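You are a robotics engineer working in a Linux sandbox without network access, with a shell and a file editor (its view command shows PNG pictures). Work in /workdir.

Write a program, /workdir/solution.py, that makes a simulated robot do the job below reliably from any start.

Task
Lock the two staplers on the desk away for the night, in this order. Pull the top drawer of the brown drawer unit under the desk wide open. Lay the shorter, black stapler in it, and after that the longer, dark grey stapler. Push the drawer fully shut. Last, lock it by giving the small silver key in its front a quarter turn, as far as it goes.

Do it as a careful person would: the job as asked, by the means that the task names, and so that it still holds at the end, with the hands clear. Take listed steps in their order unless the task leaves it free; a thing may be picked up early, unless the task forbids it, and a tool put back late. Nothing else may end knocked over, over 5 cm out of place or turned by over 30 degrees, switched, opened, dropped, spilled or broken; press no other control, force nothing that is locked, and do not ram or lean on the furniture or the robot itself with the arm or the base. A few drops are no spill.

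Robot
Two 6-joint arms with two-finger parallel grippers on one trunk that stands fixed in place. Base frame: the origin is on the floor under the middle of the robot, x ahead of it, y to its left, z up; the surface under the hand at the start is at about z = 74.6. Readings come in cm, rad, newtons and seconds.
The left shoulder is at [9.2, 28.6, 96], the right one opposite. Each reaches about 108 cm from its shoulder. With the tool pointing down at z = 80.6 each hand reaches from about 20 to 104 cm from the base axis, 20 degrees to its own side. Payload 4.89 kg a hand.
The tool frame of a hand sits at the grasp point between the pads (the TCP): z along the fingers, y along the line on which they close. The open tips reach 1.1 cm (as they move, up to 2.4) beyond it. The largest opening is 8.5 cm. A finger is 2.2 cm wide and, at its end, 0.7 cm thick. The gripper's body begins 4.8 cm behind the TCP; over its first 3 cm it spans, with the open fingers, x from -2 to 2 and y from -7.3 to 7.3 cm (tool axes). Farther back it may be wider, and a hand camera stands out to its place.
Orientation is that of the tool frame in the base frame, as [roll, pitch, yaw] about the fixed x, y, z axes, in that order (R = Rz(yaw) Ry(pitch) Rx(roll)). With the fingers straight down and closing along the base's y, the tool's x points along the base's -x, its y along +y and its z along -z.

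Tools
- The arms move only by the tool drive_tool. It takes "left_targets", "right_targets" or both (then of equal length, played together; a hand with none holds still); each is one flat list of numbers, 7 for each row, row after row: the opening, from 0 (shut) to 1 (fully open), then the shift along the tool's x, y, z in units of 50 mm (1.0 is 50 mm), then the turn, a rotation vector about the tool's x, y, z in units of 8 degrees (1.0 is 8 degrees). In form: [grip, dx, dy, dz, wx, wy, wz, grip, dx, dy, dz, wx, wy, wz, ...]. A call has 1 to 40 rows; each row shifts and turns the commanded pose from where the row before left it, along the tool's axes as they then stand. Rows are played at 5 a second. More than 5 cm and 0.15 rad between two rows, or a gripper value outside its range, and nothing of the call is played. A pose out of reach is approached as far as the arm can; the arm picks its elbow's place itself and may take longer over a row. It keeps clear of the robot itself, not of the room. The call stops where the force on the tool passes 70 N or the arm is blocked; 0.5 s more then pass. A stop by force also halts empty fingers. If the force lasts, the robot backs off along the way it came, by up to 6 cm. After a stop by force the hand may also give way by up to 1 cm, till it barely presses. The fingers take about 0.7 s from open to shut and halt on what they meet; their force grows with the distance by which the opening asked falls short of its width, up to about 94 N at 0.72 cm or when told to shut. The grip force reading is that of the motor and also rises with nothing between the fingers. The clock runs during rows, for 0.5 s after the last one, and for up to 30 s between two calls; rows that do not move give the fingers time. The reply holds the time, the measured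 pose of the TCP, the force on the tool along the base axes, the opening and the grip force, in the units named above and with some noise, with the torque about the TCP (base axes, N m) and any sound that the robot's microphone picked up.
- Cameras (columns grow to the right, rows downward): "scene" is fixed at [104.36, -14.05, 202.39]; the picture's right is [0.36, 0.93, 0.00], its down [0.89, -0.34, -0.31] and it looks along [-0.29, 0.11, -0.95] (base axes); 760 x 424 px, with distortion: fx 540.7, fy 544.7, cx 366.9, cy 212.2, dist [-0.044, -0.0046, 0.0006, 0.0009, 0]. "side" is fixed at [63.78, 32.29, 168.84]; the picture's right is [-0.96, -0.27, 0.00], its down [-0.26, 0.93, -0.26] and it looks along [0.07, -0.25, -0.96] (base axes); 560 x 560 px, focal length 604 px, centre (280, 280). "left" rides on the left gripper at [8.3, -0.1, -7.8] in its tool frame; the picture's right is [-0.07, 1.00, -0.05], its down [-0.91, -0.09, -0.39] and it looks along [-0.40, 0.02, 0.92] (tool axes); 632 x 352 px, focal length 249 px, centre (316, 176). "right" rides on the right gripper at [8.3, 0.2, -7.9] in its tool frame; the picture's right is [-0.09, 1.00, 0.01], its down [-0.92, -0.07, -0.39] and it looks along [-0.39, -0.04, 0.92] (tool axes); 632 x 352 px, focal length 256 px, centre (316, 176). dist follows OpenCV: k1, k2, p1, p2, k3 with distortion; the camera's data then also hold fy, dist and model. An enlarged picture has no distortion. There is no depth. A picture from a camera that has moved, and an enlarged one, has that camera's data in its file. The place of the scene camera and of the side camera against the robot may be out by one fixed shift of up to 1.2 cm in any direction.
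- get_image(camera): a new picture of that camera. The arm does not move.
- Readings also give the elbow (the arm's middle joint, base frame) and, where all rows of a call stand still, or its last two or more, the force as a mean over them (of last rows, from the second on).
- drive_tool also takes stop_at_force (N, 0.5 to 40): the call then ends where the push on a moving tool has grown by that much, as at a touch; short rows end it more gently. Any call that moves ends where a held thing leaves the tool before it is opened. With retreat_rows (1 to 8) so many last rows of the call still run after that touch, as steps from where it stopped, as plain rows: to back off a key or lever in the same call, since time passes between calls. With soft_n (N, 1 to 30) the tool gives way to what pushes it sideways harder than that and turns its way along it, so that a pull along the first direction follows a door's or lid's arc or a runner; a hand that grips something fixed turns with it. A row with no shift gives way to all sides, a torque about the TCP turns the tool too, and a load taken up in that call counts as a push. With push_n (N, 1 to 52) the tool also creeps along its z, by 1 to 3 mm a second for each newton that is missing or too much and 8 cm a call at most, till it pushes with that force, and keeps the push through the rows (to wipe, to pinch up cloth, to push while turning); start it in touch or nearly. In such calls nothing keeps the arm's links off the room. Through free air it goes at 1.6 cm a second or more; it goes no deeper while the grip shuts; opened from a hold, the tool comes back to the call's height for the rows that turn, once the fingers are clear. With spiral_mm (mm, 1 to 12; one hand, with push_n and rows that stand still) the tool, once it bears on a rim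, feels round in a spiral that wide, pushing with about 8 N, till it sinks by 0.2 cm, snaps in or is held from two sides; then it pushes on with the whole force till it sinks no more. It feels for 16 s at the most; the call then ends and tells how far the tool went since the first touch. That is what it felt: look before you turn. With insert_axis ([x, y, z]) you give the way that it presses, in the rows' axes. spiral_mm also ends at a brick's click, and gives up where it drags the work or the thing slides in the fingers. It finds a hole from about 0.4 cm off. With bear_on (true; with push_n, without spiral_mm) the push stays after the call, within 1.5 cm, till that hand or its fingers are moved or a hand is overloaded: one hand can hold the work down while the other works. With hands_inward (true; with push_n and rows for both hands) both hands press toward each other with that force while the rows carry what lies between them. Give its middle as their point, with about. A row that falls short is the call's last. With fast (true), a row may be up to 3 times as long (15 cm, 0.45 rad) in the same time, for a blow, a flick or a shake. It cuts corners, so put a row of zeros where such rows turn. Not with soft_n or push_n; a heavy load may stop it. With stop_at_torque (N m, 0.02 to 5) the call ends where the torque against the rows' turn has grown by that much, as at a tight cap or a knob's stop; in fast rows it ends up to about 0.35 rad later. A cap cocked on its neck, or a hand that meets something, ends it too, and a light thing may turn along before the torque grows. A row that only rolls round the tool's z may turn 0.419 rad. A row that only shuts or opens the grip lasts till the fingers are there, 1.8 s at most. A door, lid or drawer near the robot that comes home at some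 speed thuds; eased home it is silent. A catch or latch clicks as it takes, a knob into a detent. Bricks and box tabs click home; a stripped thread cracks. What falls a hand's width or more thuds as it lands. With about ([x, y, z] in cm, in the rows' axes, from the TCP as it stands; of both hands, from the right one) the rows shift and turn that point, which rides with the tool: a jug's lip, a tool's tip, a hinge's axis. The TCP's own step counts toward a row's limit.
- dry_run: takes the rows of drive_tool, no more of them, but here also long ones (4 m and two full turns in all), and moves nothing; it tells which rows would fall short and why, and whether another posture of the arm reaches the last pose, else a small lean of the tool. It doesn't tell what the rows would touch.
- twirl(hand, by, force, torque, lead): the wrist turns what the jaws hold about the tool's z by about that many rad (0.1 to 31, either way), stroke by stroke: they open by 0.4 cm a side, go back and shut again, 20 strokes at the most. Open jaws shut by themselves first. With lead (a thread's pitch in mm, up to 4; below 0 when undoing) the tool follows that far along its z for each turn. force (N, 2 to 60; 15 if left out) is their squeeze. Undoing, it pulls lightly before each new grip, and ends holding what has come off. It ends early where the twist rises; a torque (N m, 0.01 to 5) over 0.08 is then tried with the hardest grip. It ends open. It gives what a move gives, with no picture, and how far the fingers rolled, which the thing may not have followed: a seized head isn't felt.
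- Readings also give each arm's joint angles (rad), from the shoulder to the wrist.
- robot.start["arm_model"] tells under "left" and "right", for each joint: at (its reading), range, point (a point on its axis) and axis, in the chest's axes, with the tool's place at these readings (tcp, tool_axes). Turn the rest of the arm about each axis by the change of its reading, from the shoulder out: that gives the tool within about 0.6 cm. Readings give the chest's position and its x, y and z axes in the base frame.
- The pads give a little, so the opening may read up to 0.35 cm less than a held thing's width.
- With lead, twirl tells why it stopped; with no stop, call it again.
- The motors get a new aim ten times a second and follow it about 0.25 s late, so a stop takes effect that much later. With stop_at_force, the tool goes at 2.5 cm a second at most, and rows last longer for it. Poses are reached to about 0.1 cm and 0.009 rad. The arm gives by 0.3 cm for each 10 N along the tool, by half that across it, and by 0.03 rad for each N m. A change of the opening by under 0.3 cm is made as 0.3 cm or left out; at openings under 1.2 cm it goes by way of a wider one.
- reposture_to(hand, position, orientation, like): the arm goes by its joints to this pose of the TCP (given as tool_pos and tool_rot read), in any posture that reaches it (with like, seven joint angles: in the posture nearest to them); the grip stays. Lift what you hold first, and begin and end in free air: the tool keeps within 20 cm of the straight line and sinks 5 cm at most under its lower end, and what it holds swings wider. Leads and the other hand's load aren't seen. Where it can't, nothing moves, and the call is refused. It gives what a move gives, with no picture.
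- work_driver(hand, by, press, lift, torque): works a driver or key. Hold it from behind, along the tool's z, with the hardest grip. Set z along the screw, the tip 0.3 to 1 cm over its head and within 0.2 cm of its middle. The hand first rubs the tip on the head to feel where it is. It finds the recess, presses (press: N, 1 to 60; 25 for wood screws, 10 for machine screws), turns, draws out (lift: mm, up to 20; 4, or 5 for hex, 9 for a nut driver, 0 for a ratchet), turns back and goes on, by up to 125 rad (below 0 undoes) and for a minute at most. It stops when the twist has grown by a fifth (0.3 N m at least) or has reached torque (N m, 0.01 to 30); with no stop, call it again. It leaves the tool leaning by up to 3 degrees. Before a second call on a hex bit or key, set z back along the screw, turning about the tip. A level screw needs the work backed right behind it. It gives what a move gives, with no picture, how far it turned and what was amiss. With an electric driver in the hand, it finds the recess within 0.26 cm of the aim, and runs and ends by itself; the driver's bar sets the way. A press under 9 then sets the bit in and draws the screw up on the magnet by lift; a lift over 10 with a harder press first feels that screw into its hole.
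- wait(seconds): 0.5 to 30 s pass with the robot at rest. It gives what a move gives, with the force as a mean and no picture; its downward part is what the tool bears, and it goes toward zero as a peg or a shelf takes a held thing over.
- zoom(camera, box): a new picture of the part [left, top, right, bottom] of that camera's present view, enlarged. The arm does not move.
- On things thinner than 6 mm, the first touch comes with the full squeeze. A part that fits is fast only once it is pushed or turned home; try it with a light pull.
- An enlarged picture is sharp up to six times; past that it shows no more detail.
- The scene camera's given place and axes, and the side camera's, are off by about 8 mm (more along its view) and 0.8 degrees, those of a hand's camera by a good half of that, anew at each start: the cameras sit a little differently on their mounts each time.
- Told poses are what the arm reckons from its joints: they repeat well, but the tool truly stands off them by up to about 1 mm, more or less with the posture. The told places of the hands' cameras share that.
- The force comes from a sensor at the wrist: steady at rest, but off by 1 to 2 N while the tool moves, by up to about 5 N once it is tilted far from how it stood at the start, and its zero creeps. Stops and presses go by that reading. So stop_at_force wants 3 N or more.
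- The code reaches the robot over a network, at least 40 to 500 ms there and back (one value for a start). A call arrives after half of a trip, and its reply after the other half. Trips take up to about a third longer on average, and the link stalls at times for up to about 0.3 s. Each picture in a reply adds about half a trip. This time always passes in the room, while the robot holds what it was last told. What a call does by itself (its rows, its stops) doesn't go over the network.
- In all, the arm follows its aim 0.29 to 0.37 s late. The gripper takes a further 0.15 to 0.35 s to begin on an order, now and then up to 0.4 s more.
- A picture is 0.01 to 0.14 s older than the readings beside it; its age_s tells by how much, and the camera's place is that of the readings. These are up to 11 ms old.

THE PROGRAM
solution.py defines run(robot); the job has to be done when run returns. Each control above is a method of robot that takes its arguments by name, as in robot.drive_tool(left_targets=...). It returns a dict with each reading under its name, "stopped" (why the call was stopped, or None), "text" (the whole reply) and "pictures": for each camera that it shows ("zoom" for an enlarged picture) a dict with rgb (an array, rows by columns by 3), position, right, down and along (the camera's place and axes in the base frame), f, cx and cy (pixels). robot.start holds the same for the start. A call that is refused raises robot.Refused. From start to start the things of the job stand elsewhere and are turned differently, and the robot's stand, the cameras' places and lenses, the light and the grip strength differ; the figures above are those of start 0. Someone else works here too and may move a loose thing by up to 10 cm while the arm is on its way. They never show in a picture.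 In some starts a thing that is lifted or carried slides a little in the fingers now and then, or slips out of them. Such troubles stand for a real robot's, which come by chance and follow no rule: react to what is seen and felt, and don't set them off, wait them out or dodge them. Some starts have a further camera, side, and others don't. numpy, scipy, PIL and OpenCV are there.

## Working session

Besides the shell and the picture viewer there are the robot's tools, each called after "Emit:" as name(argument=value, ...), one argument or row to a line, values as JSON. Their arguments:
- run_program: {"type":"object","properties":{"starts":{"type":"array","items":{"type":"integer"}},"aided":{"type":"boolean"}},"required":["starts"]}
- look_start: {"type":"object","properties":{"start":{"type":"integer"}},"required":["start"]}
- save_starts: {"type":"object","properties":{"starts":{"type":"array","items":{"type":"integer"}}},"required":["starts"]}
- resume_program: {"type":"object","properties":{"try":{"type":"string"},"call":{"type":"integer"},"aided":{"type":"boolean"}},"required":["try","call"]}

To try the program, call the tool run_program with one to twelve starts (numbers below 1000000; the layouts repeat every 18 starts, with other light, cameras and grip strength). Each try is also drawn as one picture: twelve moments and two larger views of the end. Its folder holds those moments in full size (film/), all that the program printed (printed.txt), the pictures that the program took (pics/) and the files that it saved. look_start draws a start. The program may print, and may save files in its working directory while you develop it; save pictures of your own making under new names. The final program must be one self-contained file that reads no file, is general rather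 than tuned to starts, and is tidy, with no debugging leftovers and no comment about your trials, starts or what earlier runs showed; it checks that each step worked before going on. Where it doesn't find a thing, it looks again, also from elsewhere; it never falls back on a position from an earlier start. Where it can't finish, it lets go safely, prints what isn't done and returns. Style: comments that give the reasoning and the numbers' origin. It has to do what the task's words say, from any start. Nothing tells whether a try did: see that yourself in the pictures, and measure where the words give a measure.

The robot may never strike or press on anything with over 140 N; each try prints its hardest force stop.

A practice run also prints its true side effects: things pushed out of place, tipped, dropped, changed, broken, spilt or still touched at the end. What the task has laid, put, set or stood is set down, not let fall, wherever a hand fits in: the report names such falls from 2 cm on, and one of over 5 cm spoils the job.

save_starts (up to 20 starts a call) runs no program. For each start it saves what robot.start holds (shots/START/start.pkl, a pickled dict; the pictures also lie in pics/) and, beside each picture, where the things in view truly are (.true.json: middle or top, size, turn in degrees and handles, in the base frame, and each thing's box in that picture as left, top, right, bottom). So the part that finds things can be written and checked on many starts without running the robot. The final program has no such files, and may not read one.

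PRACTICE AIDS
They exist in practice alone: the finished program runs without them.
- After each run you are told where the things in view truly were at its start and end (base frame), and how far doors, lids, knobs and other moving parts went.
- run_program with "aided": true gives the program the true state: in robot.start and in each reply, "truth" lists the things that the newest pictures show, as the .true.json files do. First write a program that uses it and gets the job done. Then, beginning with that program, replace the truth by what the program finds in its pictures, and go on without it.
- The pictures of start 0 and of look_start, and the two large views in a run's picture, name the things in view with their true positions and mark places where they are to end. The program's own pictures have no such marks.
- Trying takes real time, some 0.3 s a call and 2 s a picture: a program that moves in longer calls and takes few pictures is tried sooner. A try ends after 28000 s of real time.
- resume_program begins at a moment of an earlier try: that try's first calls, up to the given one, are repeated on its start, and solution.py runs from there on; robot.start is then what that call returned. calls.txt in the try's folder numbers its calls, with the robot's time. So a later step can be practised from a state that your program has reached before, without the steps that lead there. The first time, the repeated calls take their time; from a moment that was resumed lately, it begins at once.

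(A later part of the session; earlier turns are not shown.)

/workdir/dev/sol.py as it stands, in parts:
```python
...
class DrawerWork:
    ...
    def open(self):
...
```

```bash
cd /workdir; cat runs/015_start7017/calls.txt | cut -c1-200 | head -100; grep -n "slipped" -B25 -A40 solution.py | sed -n 1,220p
```

```text
1 0.1 s get_image
2 0.2 s get_image
3 0.3 s get_image
4 0.4 s get_image
5 0.6 s get_image
6 0.9 s get_image
7 1.1 s get_image
8 1.3 s get_image
9 1.5 s get_image
10 6.8 s drive_tool
11 10.7 s drive_tool
12 10.8 s get_image
13 13.2 s drive_tool
14 16.9 s drive_tool
15 17.0 s get_image
16 18.6 s drive_tool
17 18.6 s get_image
18 21.3 s drive_tool
19 23.5 s drive_tool
20 26.0 s drive_tool
21 30.6 s drive_tool
22 33.9 s drive_tool
23 35.2 s drive_tool
24 36.8 s drive_tool
25 36.9 s get_image
26 38.0 s drive_tool
27 39.9 s drive_tool
28 45.9 s drive_tool
29 49.1 s drive_tool
30 49.2 s get_image
31 49.4 s get_image
32 50.1 s get_image
33 54.6 s drive_tool
34 54.7 s get_image
35 57.9 s drive_tool
36 57.9 s get_image
37 60.1 s drive_tool
38 60.9 s drive_tool
39 62.2 s drive_tool
40 66.0 s drive_tool
41 67.9 s drive_tool
42 69.0 s drive_tool
43 69.0 s get_image
44 69.2 s get_image
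45 69.4 s get_image
46 69.5 s get_image
47 71.5 s drive_tool
48 77.8 s drive_tool
49 77.8 s get_image
50 78.0 s get_image
51 78.5 s get_image
52 81.8 s drive_tool
53 81.8 s get_image
54 85.2 s drive_tool
55 85.2 s get_image
56 87.2 s drive_tool
57 88.0 s drive_tool
58 88.9 s drive_tool
59 92.2 s drive_tool
60 96.0 s drive_tool
61 97.5 s drive_tool
62 98.9 s drive_tool
63 100.8 s drive_tool
64 100.8 s get_image
65 101.0 s get_image
66 101.2 s get_image
67 101.3 s get_image
68 103.1 s drive_tool
69 105.8 s drive_tool
70 105.8 s get_image
71 106.0 s zoom
72 112.1 s drive_tool
73 112.2 s get_image
74 115.7 s drive_tool
75 115.7 s get_image
76 119.1 s drive_tool
77 119.2 s get_image
78 121.3 s drive_tool
79 122.2 s drive_tool
80 124.4 s drive_tool
81 125.5 s drive_tool
82 126.8 s drive_tool
83 128.1 s drive_tool
84 129.3 s drive_tool
85 130.6 s drive_tool
86 132.1 s drive_tool
87 133.0 s drive_tool
88 133.0 s get_image
89 136.3 s drive_tool
90 136.4 s get_image
91 139.7 s drive_tool
92 139.8 s get_image
93 141.7 s drive_tool
94 142.6 s drive_tool
95 145.8 s drive_tool
96 149.1 s drive_tool
97 152.7 s drive_tool
98 156.0 s drive_tool
99 161.4 s drive_tool
100 162.7 s drive_tool
1301-
1302-    def desk_map(self, camera):
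1303-        view = self.body.view(camera)
1304-        if camera == self.left.side:
1305-            view.correct(self.room.unit.mount)
1306-        return DeskMap(view, self.frame)
1307-
1308-    def look(self, *cameras):
1309-        """Bring what is known of the staplers on the desk up to date."""
1310-        maps = [self.desk_map(camera) for camera in cameras]
1311-        known, grey = self.room.staplers, self.surely_grey
1312-        sightings = [s for desk in maps for kind in (BLACK, GREY) if kind not in self.stowed
1313-                     for s in desk.candidates(kind)
1314-                     if not (kind is BLACK and grey and s.shift_to(grey) < 5)]
1315-        # One that is out of view still counts, but for less than any clear new sighting.
1316-        sightings += [replace(s, score=min(s.score, 0.75), fresh=False) for s in known.values()
1317-                      if not any(desk.covers(s) for desk in maps)]
1318-        self.room.staplers = {}
1319-        for s in likeliest(sightings):
1320-            # Upright, both ends look much alike; keep the earlier choice, so the grip stays the same.
1321-            if s.kind in known and not s.lying and np.cos(s.yaw - known[s.kind].yaw) < 0:
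1322-                s.yaw += np.pi
1323-            self.room.staplers[s.kind] = s
1324-
1325-    def look_in_drawer(self, kind):
1326:        """Count a stapler that slipped as stowed if something new of its size lies in the drawer."""
1327-        unit, side = self.room.unit, self.left.side
1328-        self.body.grip(self.left, OPEN)
1329-        self.park(self.left)
1330-        middle = self.frame.out((unit.opening / 2 + FRONT_X, 0, DRAWER_FLOOR))
1331-        view = self.body.close_up(side, self.body.view(side), middle, 25)
1332-        view.correct(unit.mount)
1333-        things = things_in_drawer(view, unit)
1334-        new = np.linalg.norm(things[:, None] - self.contents, axis=-1).min(1, initial=np.inf) > 2.5
1335-        if new.sum() > 18:   # half of the smaller one's footprint
1336-            self.stowed.add(kind)
1337-            self.contents = things
1338-
1339-    def survey(self):
1340-        """Look at the desk with all cameras, then take the right arm out of the way."""
1341-        self.look(*self.cameras)
1342-        self.park(self.right)
1343-
1344-    def overhead(self, arm, places):
1345-        """Travel to the first good one of some places, high over the desk, fingers down."""
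1346-        points = [self.frame.out((x, y, DESK_TOP + 26)) for x, y in places]
1347-        return self.body.go(arm, [Pose(p, pointing(-Z, arm.shoulder - p)) for p in points])
1348-
1349-    def park(self, arm):
1350-        x, y, _ = self.frame.into(arm.shoulder)
1351-        places = (product((21, 28), (0, 8)) if arm is self.left
1352-                  else product((x - 38, x - 46, x - 30), (max(y, 125), y)))
1353-        if not self.overhead(arm, places):
1354-            raise Trouble(f"the {arm.side} arm has no place to wait")
1355-
1356-    def find(self, kind):
1357-        """Look from ever more places till the stapler is seen clearly."""
1358-        def searches():
1359-            yield self.cameras
1360-            for arm, ys in ((self.left, (50, 25, 0)), (self.right, (95, 70))):
1361-                self.park(self.right)
1362-                self.body.grip(arm, OPEN)
1363-                for y in ys:
1364-                    if self.overhead(arm, product((-12, -4, 4, 12), [y])):
1365-                        yield [arm.side]
1366-                self.park(arm)
--
1550-        """Take the gripped stapler along its way and set it down; if it slips out, look where it is."""
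1551-        body, arm, kind = self.body, transfer.arm, transfer.stapler.kind
1552-        way, gripped = self.way(transfer), arm.width
1553-        del self.room.staplers[kind]
1554-        self.lifted.add(kind)
1555-        # Feel the grip after the lift, and every 25 cm up to the last safe place on the desk.
1556-        xs = self.frame.into([(pose @ transfer.hold.inverse()).p for pose in way])[:, 0]
1557-        inland = np.flatnonzero(xs < DESK_EDGE - 6).max(initial=0) + 1
1558-        rests = sorted({1, *range(inland, 1, -13), len(way)})
1559-        try:
1560-            for first, last in zip([0, *rests], rests):
1561-                stopped = body.play(arm, line([arm.tool, *way[first:last]], 3, 0.12))
1562-                if not self.holds(arm):
1563-                    break
1564-                held = transfer.held()
1565-                if abs(arm.width - gripped) < 0.12:
1566-                    body.arrived(arm, way[last - 1], stopped)
1567-                elif self.frame.into(held.place)[0] < DESK_EDGE - 2 and held.gap_to(self.others(held)) > 5:
1568-                    print(f"The {kind.name} has slid in the fingers: putting it down to grip it afresh.")
1569-                    break
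1570-                elif stopped:   # it has slid where it cannot stand
1571-                    body.reach(arm, way[last - 1])
1572-        finally:
1573-            placed = self.set_down(transfer)
1574-        if not placed:
1575:            print(f"The {kind.name} has slipped out of the fingers: looking for it.")
1576-            self.look(*self.cameras)
1577-
1578-    def set_down(self, transfer):
1579-        """Lower the stapler till it bears, let go and rise; False if it was lost before."""
1580-        body, arm, kind = self.body, transfer.arm, transfer.stapler.kind
1581-        x, _, z = self.frame.into(transfer.held().place)
1582-        ground = DESK_TOP if x < DESK_EDGE else DRAWER_FLOOR
1583-        rest = arm.tool.shifted((ground - z) * Z)
1584-        there = replace(transfer.held(), place=transfer.held().place + (ground - z) * Z)
1585-        # Even if it has swung in the fingers, it cannot touch from 6 cm up.
1586-        if self.holds(arm) and z > ground + 7:
1587-            body.move(arm, rest.shifted(6 * Z), 2)
1588-        # A touch well above the ground is an end that hangs low, or noise: go on a little firmer.
1589-        for force in (3, 6, 6):
1590-            if self.holds(arm) and arm.tool.p[2] > rest.p[2] + 0.6:
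1591-                body.move(arm, rest.shifted(-1.2 * Z), 0.2, stop_at_force=force)
1592-        placed = self.holds(arm)
1593-        if placed and ground == DESK_TOP:
1594-            self.room.staplers[kind] = there
1595-        elif placed:
1596-            self.stowed.add(kind)
1597-            self.contents = np.vstack([self.contents, there.footprint()])
1598-        body.grip(arm, kind.grip + 2.5)
1599-        body.reach(arm, self.risen(arm.tool))
1600-        return placed
1601-
1602-# ---------------------------------------------------------------- the job
1603-
1604-def run(robot):
1605-    body = Body(robot)
1606-    drawer, staplers = DrawerWork(body), StaplerWork(body)
1607-    # Each step checks its own result and ends with the hands free, so it can be tried again.
1608-    steps = [("find the drawer unit", drawer.find, 3),
1609-             ("look over the desk", staplers.survey, 2),
1610-             ("pull the top drawer open", drawer.open, 4),
1611-             ("lay in the black stapler", lambda: staplers.stow(BLACK), 3),
1612-             ("lay in the grey stapler", lambda: staplers.stow(GREY), 3),
1613-             ("push the drawer shut", drawer.shut, 4),
1614-             ("lock it", drawer.lock, 3),
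1615-             ("draw the hand back", drawer.leave, 2)]
```

```bash
cd /workdir; python3 - <<'E'
from PIL import Image, ImageDraw
items=[('015_start7013','127_left'),('015_start7013','129_left'),('015_start7016','134_left'),('015_start7016','136_left'),
('014_start7004','054_scene'),('014_start7004','056_left'),('015_start7017','078_scene'),('015_start7017','080_left'),('015_start7017','085_zoom'),('015_start7017','128_left')]
W,H=632,352
S=Image.new('RGB',(W*2,H*5))
for i,(r,p) in enumerate(items):
    im=Image.open(f'runs/{r}/pics/{p}.png').convert('RGB'); im.thumbnail((W,H))
    im=im.point(lambda v:int(255*(v/255)**0.7))
    ImageDraw.Draw(im).text((4,4),r+' '+p,fill=(255,255,0))
    S.paste(im,((i%2)*W,(i//2)*H))
S.save('/workdir/dev/final_check_sheet.png')
E
cat runs/015_start7017/pics/080_left.json; echo; cat runs/014_start7004/pics/056_left.json; ls runs/015_start7013/film runs/015_start7017/film
```

```text
{"position": [16.31, 88.88, 95.12], "right": [-0.1564, 0.9877, 0.0105], "down": [0.8649, 0.1318, 0.4844], "along": [0.4771, 0.0849, -0.8748], "f": 233.7, "cx": 316.0, "cy": 176.0, "age_s": 0.032}
{"position": [81.81, 13.15, 95.48], "right": [0.6822, 0.731, -0.0125], "down": [0.6865, -0.6346, 0.3549], "along": [0.2515, -0.2507, -0.9347], "f": 207.7, "cx": 316.0, "cy": 176.0, "age_s": 0.05}runs/015_start7013/film:
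00_0s.png
01_14s.png
02_41s.png
03_66s.png
04_82s.png
05_111s.png
06_126s.png
07_164s.png
08_195s.png
09_239s.png
10_306s.png
11_346s.png

runs/015_start7017/film:
00_0s.png
01_7s.png
02_26s.png
03_46s.png
04_60s.png
05_78s.png
06_97s.png
07_119s.png
08_142s.png
09_170s.png
10_206s.png
11_236s.png
```

View /workdir/dev/final_check_sheet.png

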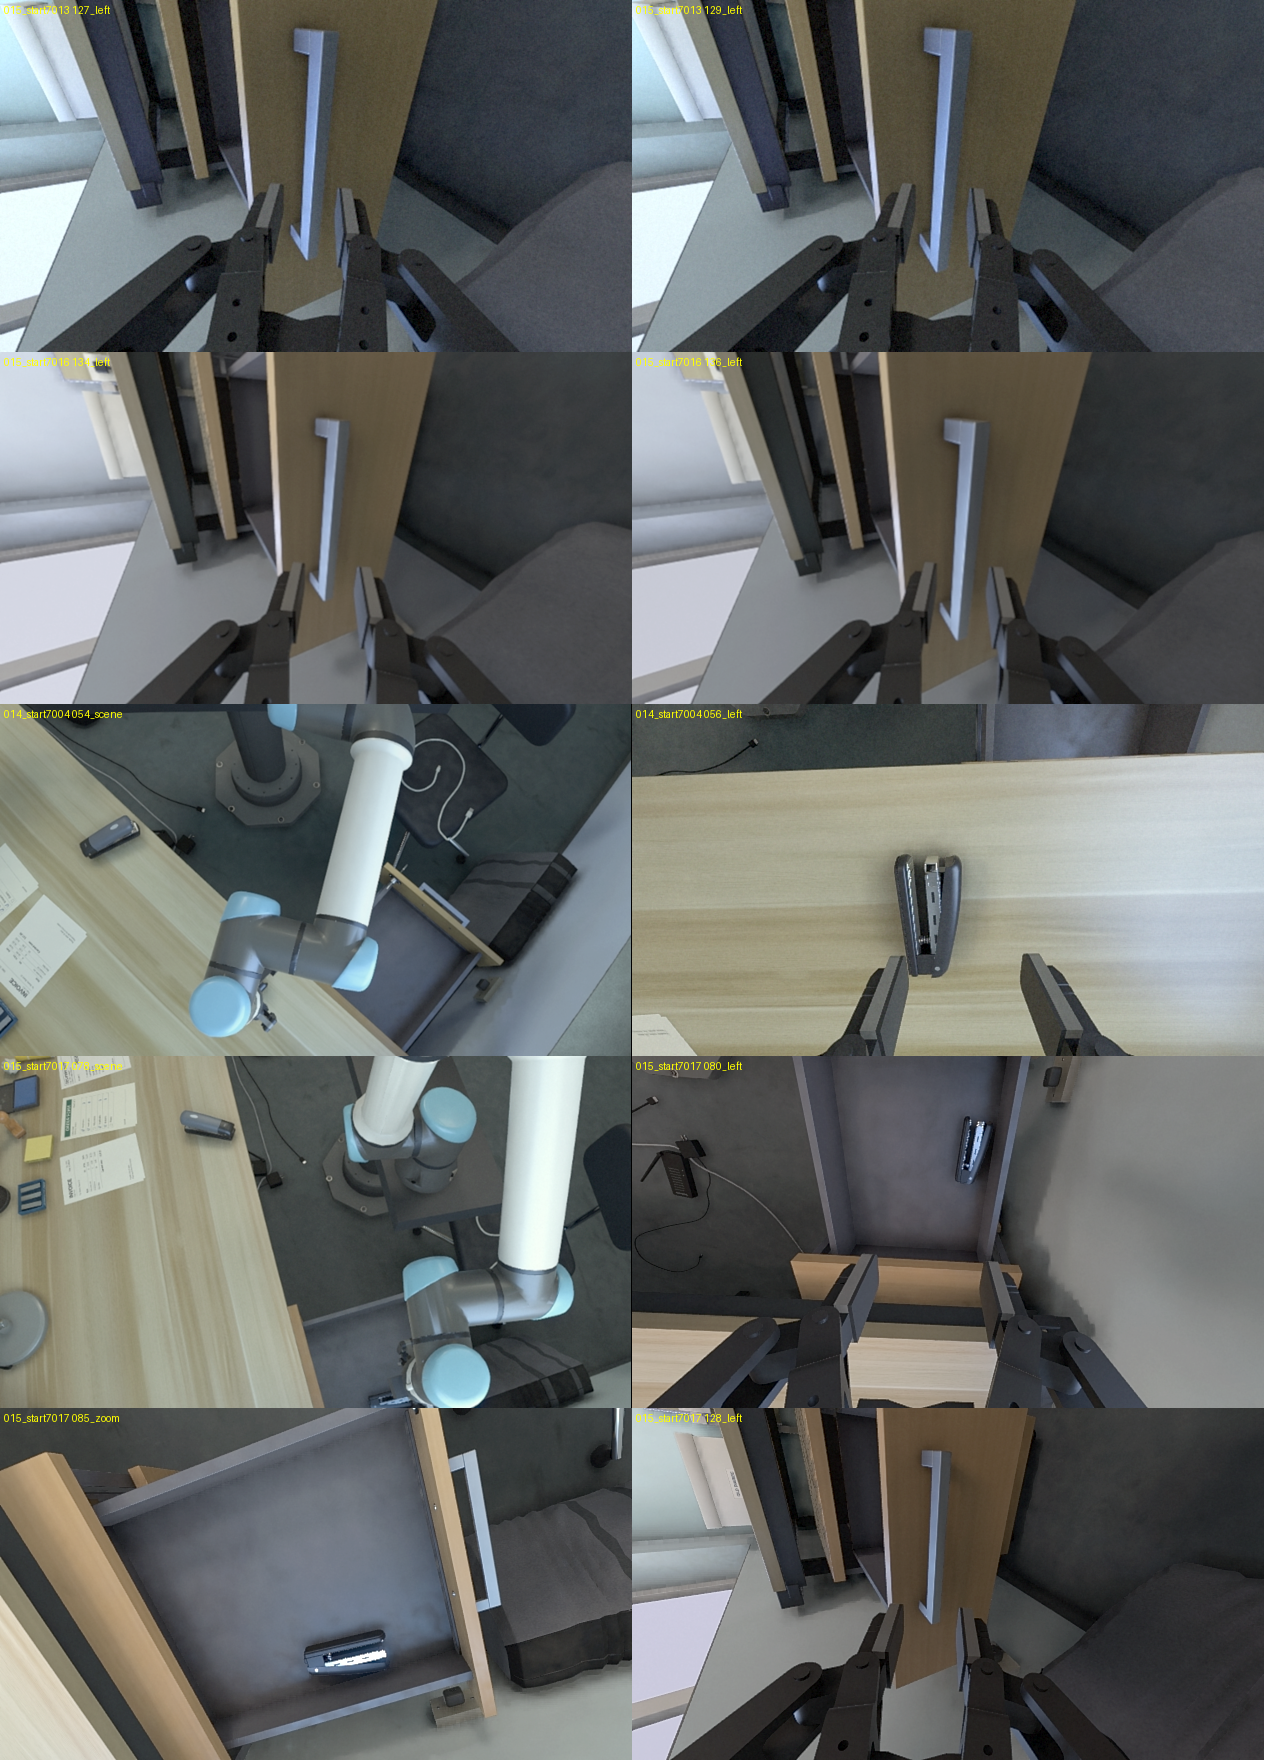

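```bash
cd /workdir; cmp solution.py runs/015_start7019/solution.py && echo same; python3 - <<'E'
from PIL import Image, ImageDraw
import glob
items=['runs/015_start7013/film/09_*','runs/015_start7016/film/09_*','runs/015_start7017/film/06_*','runs/015_start7017/film/09_*']
W,H=760,424
S=Image.new('RGB',(W*2,H*2))
for i,g in enumerate(items):
    f=glob.glob(g)[0]
    im=Image.open(f).convert('RGB'); print(f,im.size); im=im.resize((W,H))
    im=im.point(lambda v:int(255*(v/255)**0.65))
    ImageDraw.Draw(im).text((4,4),f,fill=(255,255,0))
    S.paste(im,((i%2)*W,(i//2)*H))
S.save('/workdir/dev/final_check_sheet2.png')
E
for s in 7013 7016; do echo == $s; sed -n '85,125p' runs/015_start$s/calls.txt | tr '\n' ';'; echo; done; sed -n 1367,1420p solution.py
```

```text
same
runs/015_start7013/film/09_239s.png (640, 400)
runs/015_start7016/film/09_193s.png (640, 400)
runs/015_start7017/film/06_97s.png (640, 400)
runs/015_start7017/film/09_170s.png (640, 400)
== 7013
85 223.9 s drive_tool;86 224.4 s get_image;87 226.8 s drive_tool;88 228.1 s drive_tool;89 230.9 s drive_tool;90 234.6 s drive_tool;91 238.7 s drive_tool;92 242.4 s drive_tool;93 250.2 s drive_tool;94 252.1 s drive_tool;95 256.1 s drive_tool;96 258.2 s drive_tool;97 263.0 s drive_tool;98 267.6 s drive_tool;99 268.0 s get_image;100 269.8 s drive_tool;101 270.2 s get_image;102 273.6 s drive_tool;103 276.1 s drive_tool;104 290.1 s drive_tool;105 294.3 s drive_tool;106 296.4 s drive_tool;107 298.5 s drive_tool;108 299.0 s get_image;109 301.2 s drive_tool;110 303.6 s drive_tool;111 305.5 s reposture_to;112 308.2 s drive_tool;113 312.2 s drive_tool;114 312.6 s get_image;115 313.3 s zoom;116 316.4 s drive_tool;117 316.9 s get_image;118 317.6 s zoom;119 320.7 s drive_tool;120 321.1 s get_image;121 321.9 s zoom;122 326.2 s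 drive_tool;123 328.5 s drive_tool;124 335.2 s drive_tool;125 339.2 s drive_tool;
== 7016
85 154.0 s drive_tool;86 154.1 s get_image;87 154.3 s get_image;88 154.6 s get_image;89 154.8 s get_image;90 161.4 s drive_tool;91 162.8 s drive_tool;92 168.8 s drive_tool;93 168.9 s get_image;94 172.3 s drive_tool;95 172.4 s get_image;96 175.7 s drive_tool;97 175.8 s get_image;98 177.9 s drive_tool;99 179.0 s drive_tool;100 181.8 s drive_tool;101 186.1 s drive_tool;102 189.9 s drive_tool;103 193.3 s drive_tool;104 200.5 s drive_tool;105 202.1 s drive_tool;106 205.8 s drive_tool;107 207.4 s drive_tool;108 211.2 s drive_tool;109 214.0 s drive_tool;110 214.1 s get_image;111 215.7 s drive_tool;112 215.8 s get_image;113 218.7 s drive_tool;114 220.9 s drive_tool;115 234.6 s drive_tool;116 238.4 s drive_tool;117 239.8 s drive_tool;118 241.6 s drive_tool;119 241.7 s get_image;120 243.4 s drive_tool;121 245.3 s drive_tool;122 247.0 s reposture_to;123 248.5 s drive_tool;124 252.7 s drive_tool;125 252.8 s get_image;
            yield self.cameras

        for cameras in searches():
            self.look(*cameras)
            if kind in self.room.staplers and self.room.staplers[kind].score > 0.8:
                break
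        if kind not in self.room.staplers:
            raise Trouble(f"the {kind.name} is not seen on the desk")
        return self.room.staplers[kind]

    def grips(self, arm, stapler, leans):
        """The workable grips across a stapler, the most upright and central first."""
        # Lying on its side it is taken at the hinge, where the squeeze cannot drive a staple.
        shifts = [stapler.kind.hinge] if stapler.lying else [0, 2, -2]
        ahead, aside, _ = np.where(stapler.pose.into(arm.shoulder) > 0, 1, -1)
        for (along, across), shift, roll in sorted(product(leans, shifts, (ahead, -ahead)),
                                                   key=lambda s: s[0][0] + 2 * s[0][1] + 12 * abs(s[1])):
            axes = spin(X, -aside * across * DEG) @ spin(Y, ahead * along * DEG) @ pointing(-Z, roll * X)
            for opening in (OPEN, 7, 6)[across > 0:]:
                # The fingertips end just over the base plate, which is wider than the lever.
                lowest = np.abs(axes[2]) @ (FINGER_HALF, opening / 2 + FINGER_THICK, 2.3)
                hold = Pose((shift, 0, lowest + (0.8 if stapler.lying or across else 1.5)), axes)
                if self.can_take(transfer := Transfer(arm, stapler, hold, opening)):
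                    yield transfer
                    break

    def can_take(self, transfer):
        poses = line(transfer.approach)
        return self.room.follow(transfer.arm, poses, transfer.opening, moved=transfer.stapler) is not None

    def way(self, transfer):
        """The tool's poses, 2 cm apart, from over the grip to over the target.

        The stapler turns in the first leg. It travels 3 cm over the desk, so that
        it would not fall far, and rises to 8 cm only to pass the other one.
        """
        stapler, target = transfer.stapler, transfer.target
        level = line([stapler.pose] + [Pose((x, y, stapler.place[2]), target.pose.R)
                                       for x, y, _ in (*transfer.vias, target.place)])
        others, (long, wide, _) = self.others(stapler), stapler.kind.size
        gaps = [Box((-long, -wide, 0), (long, wide, 5), pose).distance(others).min(initial=np.inf)
                for pose in level]
        lifts = np.interp(gaps, (5, 10), (8, 3))
        return [pose.shifted(lift * Z) @ transfer.hold for pose, lift in zip(level, lifts)]

    def can_carry(self, transfer):
        arm, kind, end = transfer.arm, transfer.stapler.kind, transfer.target.pose @ transfer.hold

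        def free(poses):
            return self.room.follow(arm, poses, kind.grip + 2.5, held=kind) is not None

        corners = [Pose(via + 3 * Z, transfer.target.pose.R) @ transfer.hold for via in transfer.vias]
        if not all(free([pose]) for pose in (*corners, end)):
            return False
```

View /workdir/dev/final_check_sheet2.png

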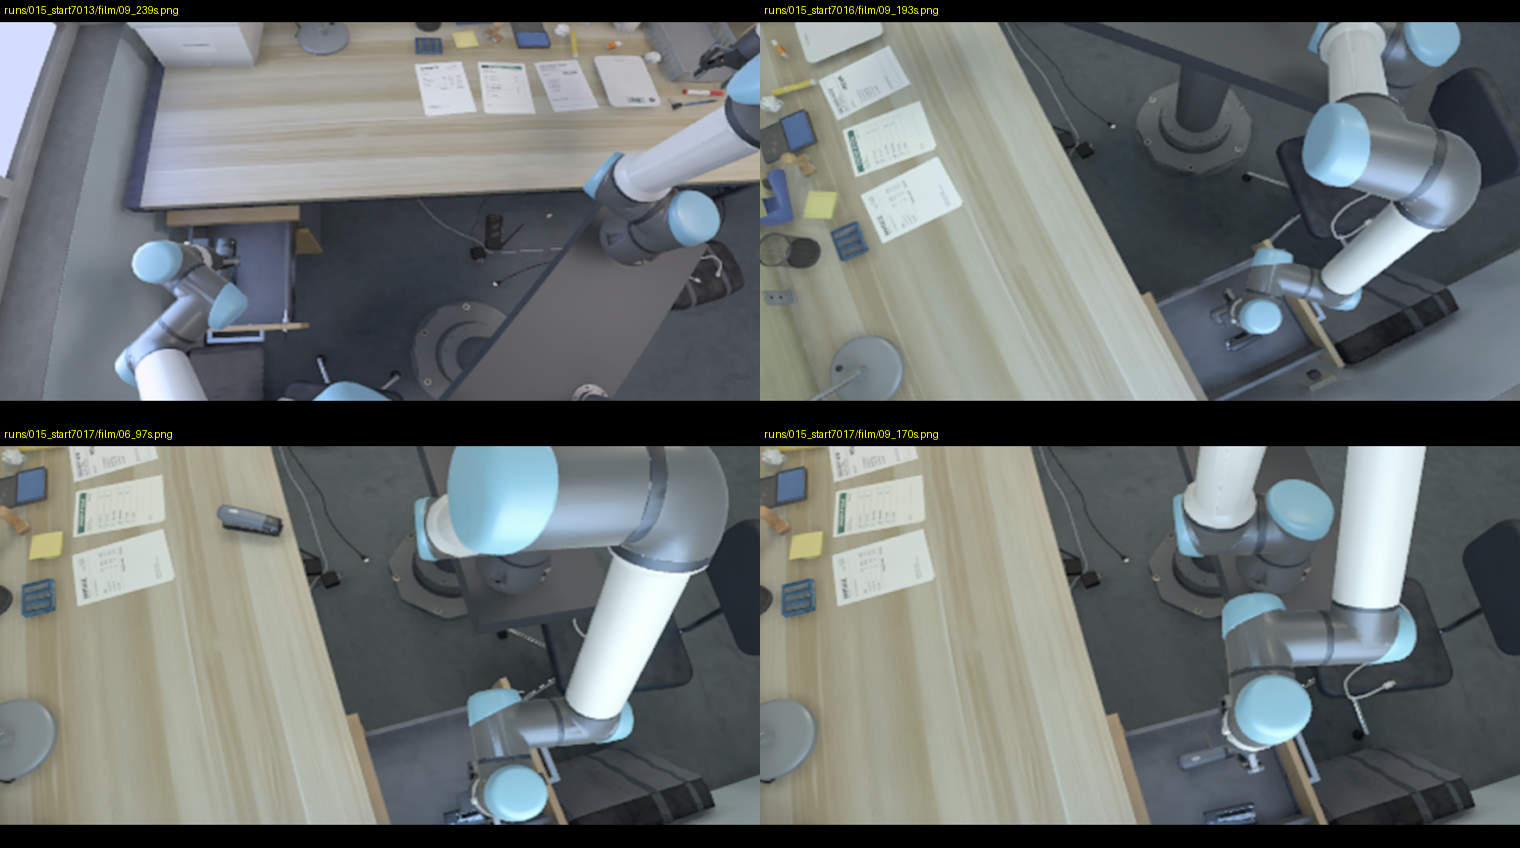

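```bash
cd /workdir; grep -c "slipped" runs/01[45]_*/printed.txt | grep -v ':0'; grep -c "has slid" runs/01[45]_*/printed.txt | grep -v ':0'; grep -l "^Done" runs/01[45]_*/printed.txt | wc -l
python3 - <<'E'
from PIL import Image, ImageDraw
import glob,os
items=[]
for s in (7015,7016,7017,7019):
    d=glob.glob(f'runs/015_start{s}/pics')[0]
    ps=sorted(os.path.basename(p) for p in glob.glob(d+'/*.png'))
    for i,p in enumerate(ps[:-2]):
        if int(p[:3])>12 and p.endswith('scene.png') and ps[i+1].endswith('right.png') and ps[i+2].endswith('left.png'):
            items.append([f'{d}/{q}' for q in ps[i:i+3]])
W,H=500,280
S=Image.new('RGB',(W*3,H*len(items)))
for r,row in enumerate(items):
    for c,f in enumerate(row):
        im=Image.open(f).convert('RGB').resize((W,H)).point(lambda v:int(255*(v/255)**0.75))
        ImageDraw.Draw(im).text((4,4),f,fill=(255,255,0))
        S.paste(im,(c*W,r*H))
S.save('dev/final_check_sheet3.png'); print(len(items))
E
```

```text
runs/014_start7004/printed.txt:1
runs/015_start7015/printed.txt:1
runs/015_start7016/printed.txt:2
runs/015_start7017/printed.txt:2
runs/015_start7019/printed.txt:1
runs/015_start7016/printed.txt:1
runs/015_start7017/printed.txt:1
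18
6
```

View /workdir/dev/final_check_sheet3.png

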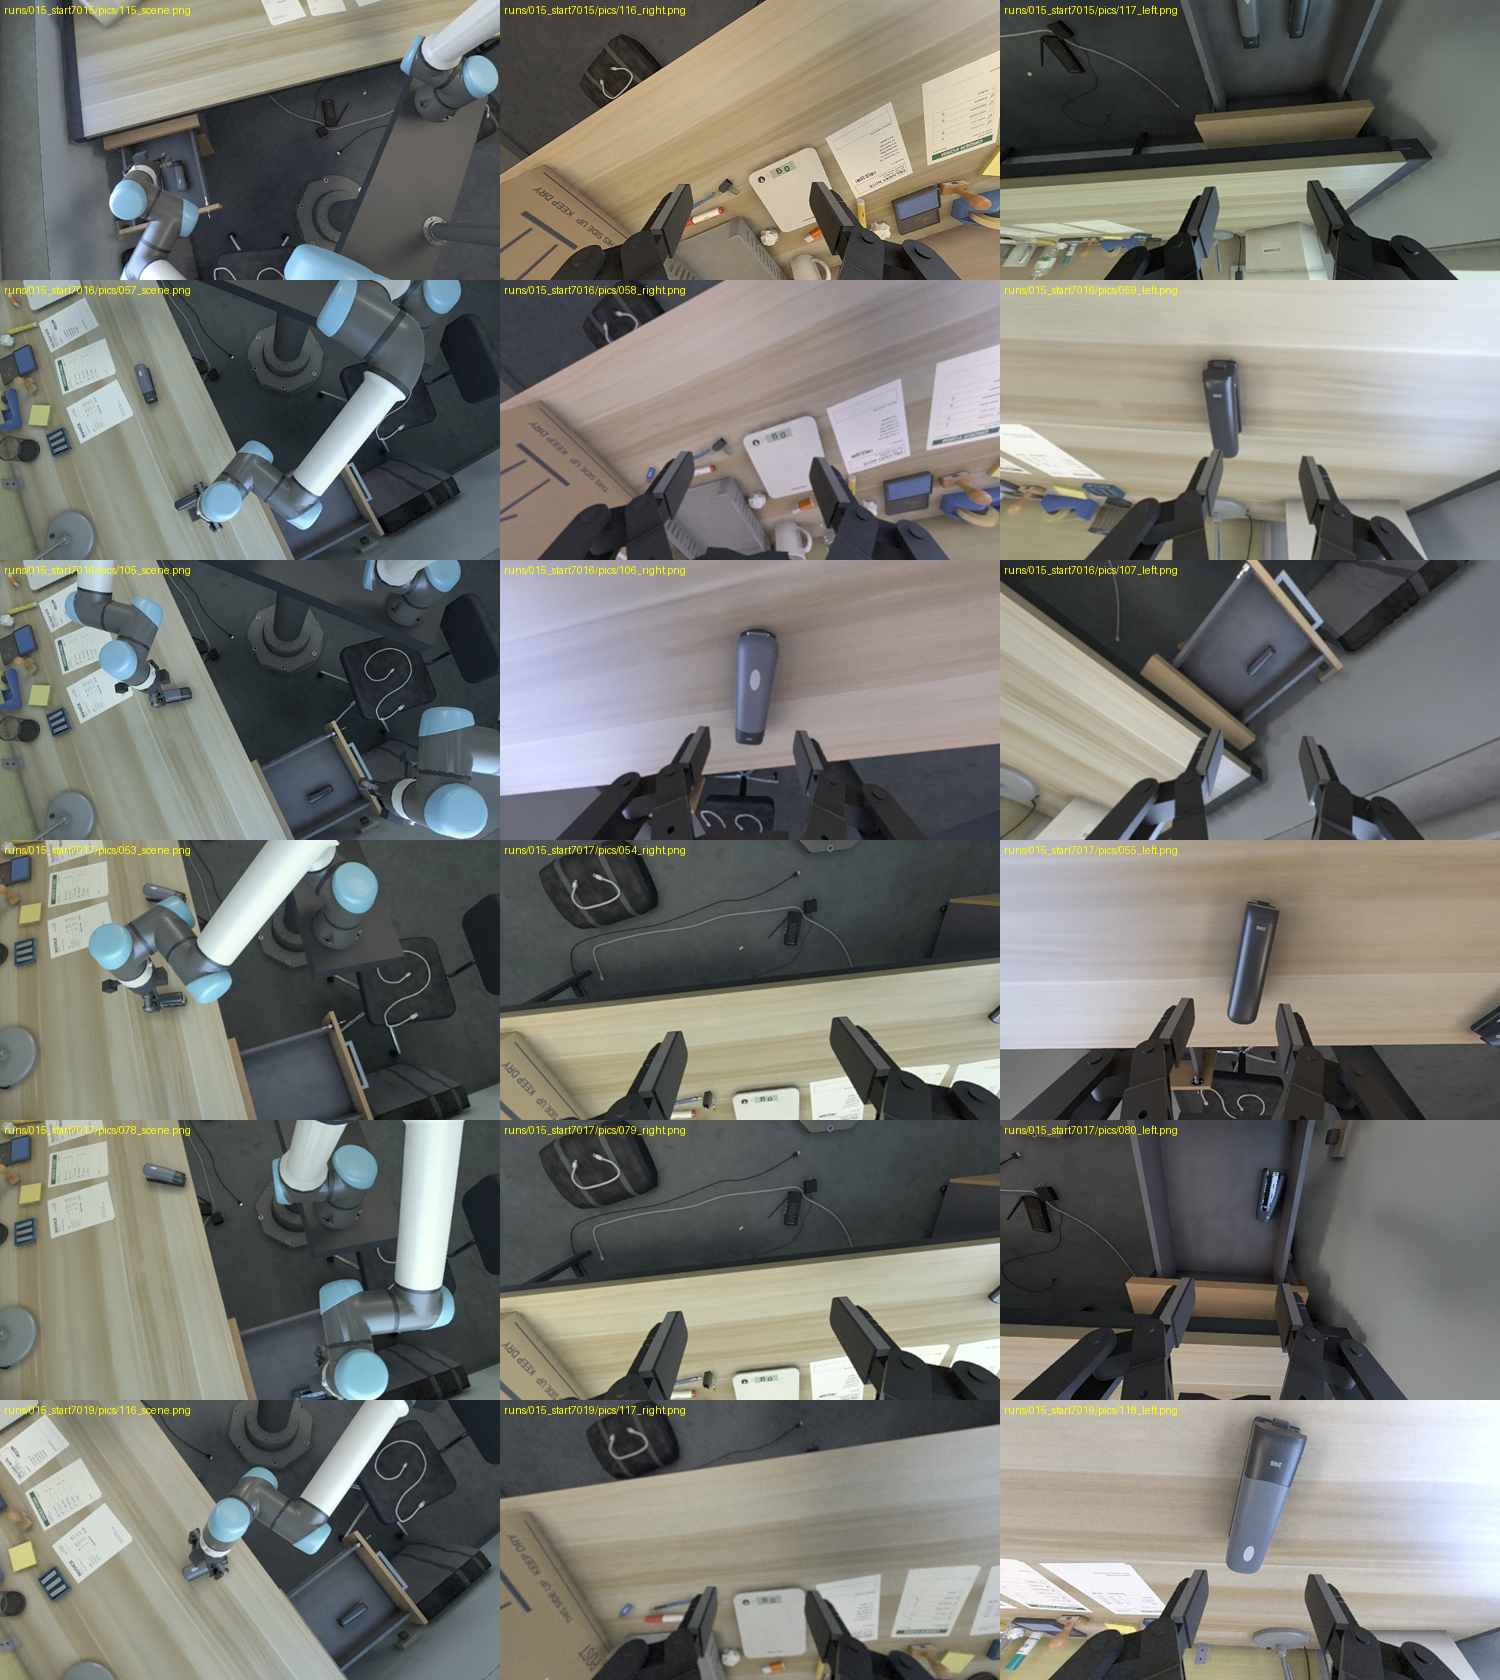

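```bash
cd /workdir; ls runs/015_start7015/pics | grep png | tr '\n' ' '; echo; sed -n '72,100p' runs/015_start7015/calls.txt; grep -n "^DESK_TOP\|^DRAWER_FLOOR\|^DESK_EDGE" solution.py; sed -n 1421,1549p solution.py
```

```text
000_left.png 000_right.png 000_scene.png 000_side.png 001_scene.png 002_right.png 003_left.png 004_side.png 005_left.png 006_scene.png 007_right.png 008_left.png 009_side.png 013_left.png 017_left.png 019_left.png 030_left.png 037_scene.png 038_side.png 039_right.png 044_scene.png 045_side.png 046_right.png 049_right.png 051_right.png 067_scene.png 068_side.png 069_left.png 071_left.png 074_left.png 091_right.png 096_left.png 099_left.png 101_left.png 115_scene.png 116_right.png 117_left.png 118_side.png 121_left.png 122_zoom.png 127_left.png 129_left.png 137_left.png 145_left.png 146_zoom.png 148_left.png 149_zoom.png 151_left.png 152_zoom.png 
72 156.4 s drive_tool
73 158.0 s drive_tool
74 164.1 s drive_tool
75 164.3 s get_image
76 167.7 s drive_tool
77 167.9 s get_image
78 171.4 s drive_tool
79 171.6 s get_image
80 173.7 s drive_tool
81 174.6 s drive_tool
82 176.6 s drive_tool
83 180.0 s drive_tool
84 183.4 s drive_tool
85 186.8 s drive_tool
86 190.6 s drive_tool
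87 194.2 s drive_tool
88 195.8 s drive_tool
89 198.9 s drive_tool
90 199.1 s get_image
91 199.4 s get_image
92 199.7 s get_image
93 199.9 s get_image
94 201.9 s drive_tool
95 204.4 s drive_tool
96 204.6 s get_image
97 204.8 s zoom
98 206.7 s drive_tool
99 209.7 s drive_tool
100 214.0 s drive_tool
40:DRAWER_FLOOR = -8.7
44:DESK_TOP = 19.3
45:DESK_EDGE = -4.5          # x of the desk's front edge
        way = self.way(transfer)
        return free(way + line([way[-1], end, self.risen(end)]))

    def risen(self, tool):
        """The pose straight above, with the fingers 4 cm over any stapler on the desk."""
        return tool.shifted((DESK_TOP + 12 - self.frame.into(tool.p)[2]) * Z)

    def slots(self, stapler):
        """Groups of places in the drawer, the best group first.

        Lengthwise and 5 cm off the middle, the gripper's body just fits between the drawer's
        sides. Crosswise and tighter places are for when the first stapler has fallen in the way.
        """
        unit = self.room.unit
        for (least, most), across in product(((3, np.inf), (1.5, 3), (-1, 1.5)), (0, np.pi / 2)):
            slots = [replace(stapler, place=self.frame.out((unit.opening - back, y, DRAWER_FLOOR)),
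                             yaw=unit.yaw + across + flip)
                     for back, y, flip in product((20, 17, 23, 14, 27), (-5, 5), (0, np.pi))]
            yield [slot for slot in slots if least < slot.gap_to(self.contents) <= most]

    def into_drawer(self, stapler, leans):
        """A transfer by the left hand, or None."""
        # If it can, it first moves inland and turns square to the edge: a dropped one rolls sideways.
        x0, y0, _ = self.frame.into(stapler.place)
        routes = [((min(x0, -19), y0 - 5),) * inland + corners
                  for corners in self.CORNERS for inland in (int(y0 > 20), 0)]
        routes = [tuple(self.frame.out((x, y, DESK_TOP)) for x, y in route if y < y0) for route in routes]
        grips = list(self.grips(self.left, stapler, leans))
        for slots in self.slots(stapler):
            for vias, grip, slot in product(routes, grips, slots):
                if self.can_carry(transfer := replace(grip, vias=vias, target=slot)):
                    return transfer
        return None

    def along_desk(self, stapler, leans):
        """A transfer by the right hand to a free spot from which the left can take it, or None."""
        grips = list(self.grips(self.right, stapler, leans))
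        for x, y, flip in product((-19, -16, -13.5), (50, 40, 60, 70, 30, 80), (0, np.pi)):
            place = self.frame.out((x, y, DESK_TOP))
            toward = normed((self.left.shoulder - place) * (1, 1, 0))
            there = replace(stapler, place=place, yaw=heading(toward) + flip)
            if there.gap_to(self.others(stapler)) < 7.5:
                continue
            transfer = next(filter(self.can_carry, (replace(grip, target=there) for grip in grips)), None)
            # The left hand must manage even if the stapler comes to stand 1.5 cm farther off.
            if transfer and self.into_drawer(replace(there, place=place - 1.5 * toward), leans):
                return transfer
        return None

    def plan(self, stapler):
        """The next transfer, planned with the idle arm out of the way."""
        for leans in self.LEANS:
            for idle, planner in ((self.right, self.into_drawer), (self.left, self.along_desk)):
                self.park(idle)
                if transfer := planner(stapler, leans):
                    return transfer
        del self.room.staplers[stapler.kind]   # the next try looks again
        raise Trouble(f"neither hand can take the {stapler.kind.name} where it is")

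    def stow(self, kind):
        """Lay one stapler in the drawer, beginning anew wherever it comes to be on the way."""
        for _ in range(12):
            if kind in self.lifted - self.stowed and kind not in self.room.staplers:
                self.look_in_drawer(kind)
            if kind in self.stowed:
                break
            transfer = self.aim(self.room.staplers.get(kind) or self.find(kind))
            if transfer and self.take(transfer):
                self.carry(transfer)
        if kind not in self.stowed:
            raise Trouble(f"the {kind.name} is still not in the drawer")

    def aim(self, stapler):
        """Bring a hand over the stapler; gives the transfer, or None if the close view upsets the plan."""
        transfer = self.plan(stapler)
        self.body.grip(transfer.arm, transfer.opening)
        if not self.body.go(transfer.arm, transfer.approach[:1]):
            raise Trouble(f"there is no room over the {stapler.kind.name}")
        self.body.grip(transfer.arm, OPEN)
        if not self.stowed:   # someone may have put the other one in the way
            self.look(*(camera for camera in self.cameras if camera not in ("left", "right")))
            self.room.staplers[stapler.kind] = stapler
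        self.look(transfer.arm.side)
        seen = self.room.staplers.get(stapler.kind)
        if not (seen and seen.fresh and seen.shift_to(stapler) < 2.5):
            return None
        seen.looks = stapler.looks = stapler.looks + 1
        refined = replace(transfer, stapler=seen)
        if (seen.lying == stapler.lying and np.cos(seen.yaw - stapler.yaw) > 0
                and self.can_take(refined) and self.can_carry(refined)):
            return refined
        # A plan made on an earlier close look stands, unless this one shows a move or fits better.
        if seen.looks > 1 and seen.shift_to(stapler) < 1.2 and score(seen) < score(stapler) + 0.03:
            self.room.staplers[stapler.kind] = stapler
            return transfer
        return None

    def take(self, transfer):
        """Come down round the stapler and grip it; False, and back up, if it is not there."""
        body, arm, stapler, kind = self.body, transfer.arm, transfer.stapler, transfer.stapler.kind
        body.grip(arm, transfer.opening)
        # Check that it is still there, unless a second look from above has refuted such a doubt.
        for pose in transfer.approach[1:]:
            stopped = body.move(arm, pose, 0.5, stop_at_force=5)
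            if stopped and np.linalg.norm(arm.tool.p - pose.p) > 0.7:
                break
            if stapler.looks < 2 and not self.desk_map(arm.side).confirms(stapler):
                break
        else:
            # Upright it gets the full squeeze. Lying, it gets about 25 N: more would work the lever.
            width = kind.heel if stapler.lying else kind.grip
            for squeeze in (0.25, 0.55) if stapler.lying else (1,):
                body.grip(arm, width - squeeze)
                if self.holds(arm):
                    break
            # Upright, the two kinds differ by 0.7 cm in width, which settles which one this is.
            if kind is BLACK and not stapler.lying and abs(arm.width - GREY.grip) < 0.33:
                self.surely_grey = self.room.staplers.pop(BLACK)
            elif self.holds(arm) and arm.width < width + 0.5:
                self.surely_grey = self.room.staplers.get(GREY)
                return True
            body.grip(arm, transfer.opening)
        body.reach(arm, transfer.approach[0])
        return False

    def holds(self, arm):
        return arm.width > arm.asked + 0.12   # empty fingers reach the asked opening to 0.05 cm

    def carry(self, transfer):
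```

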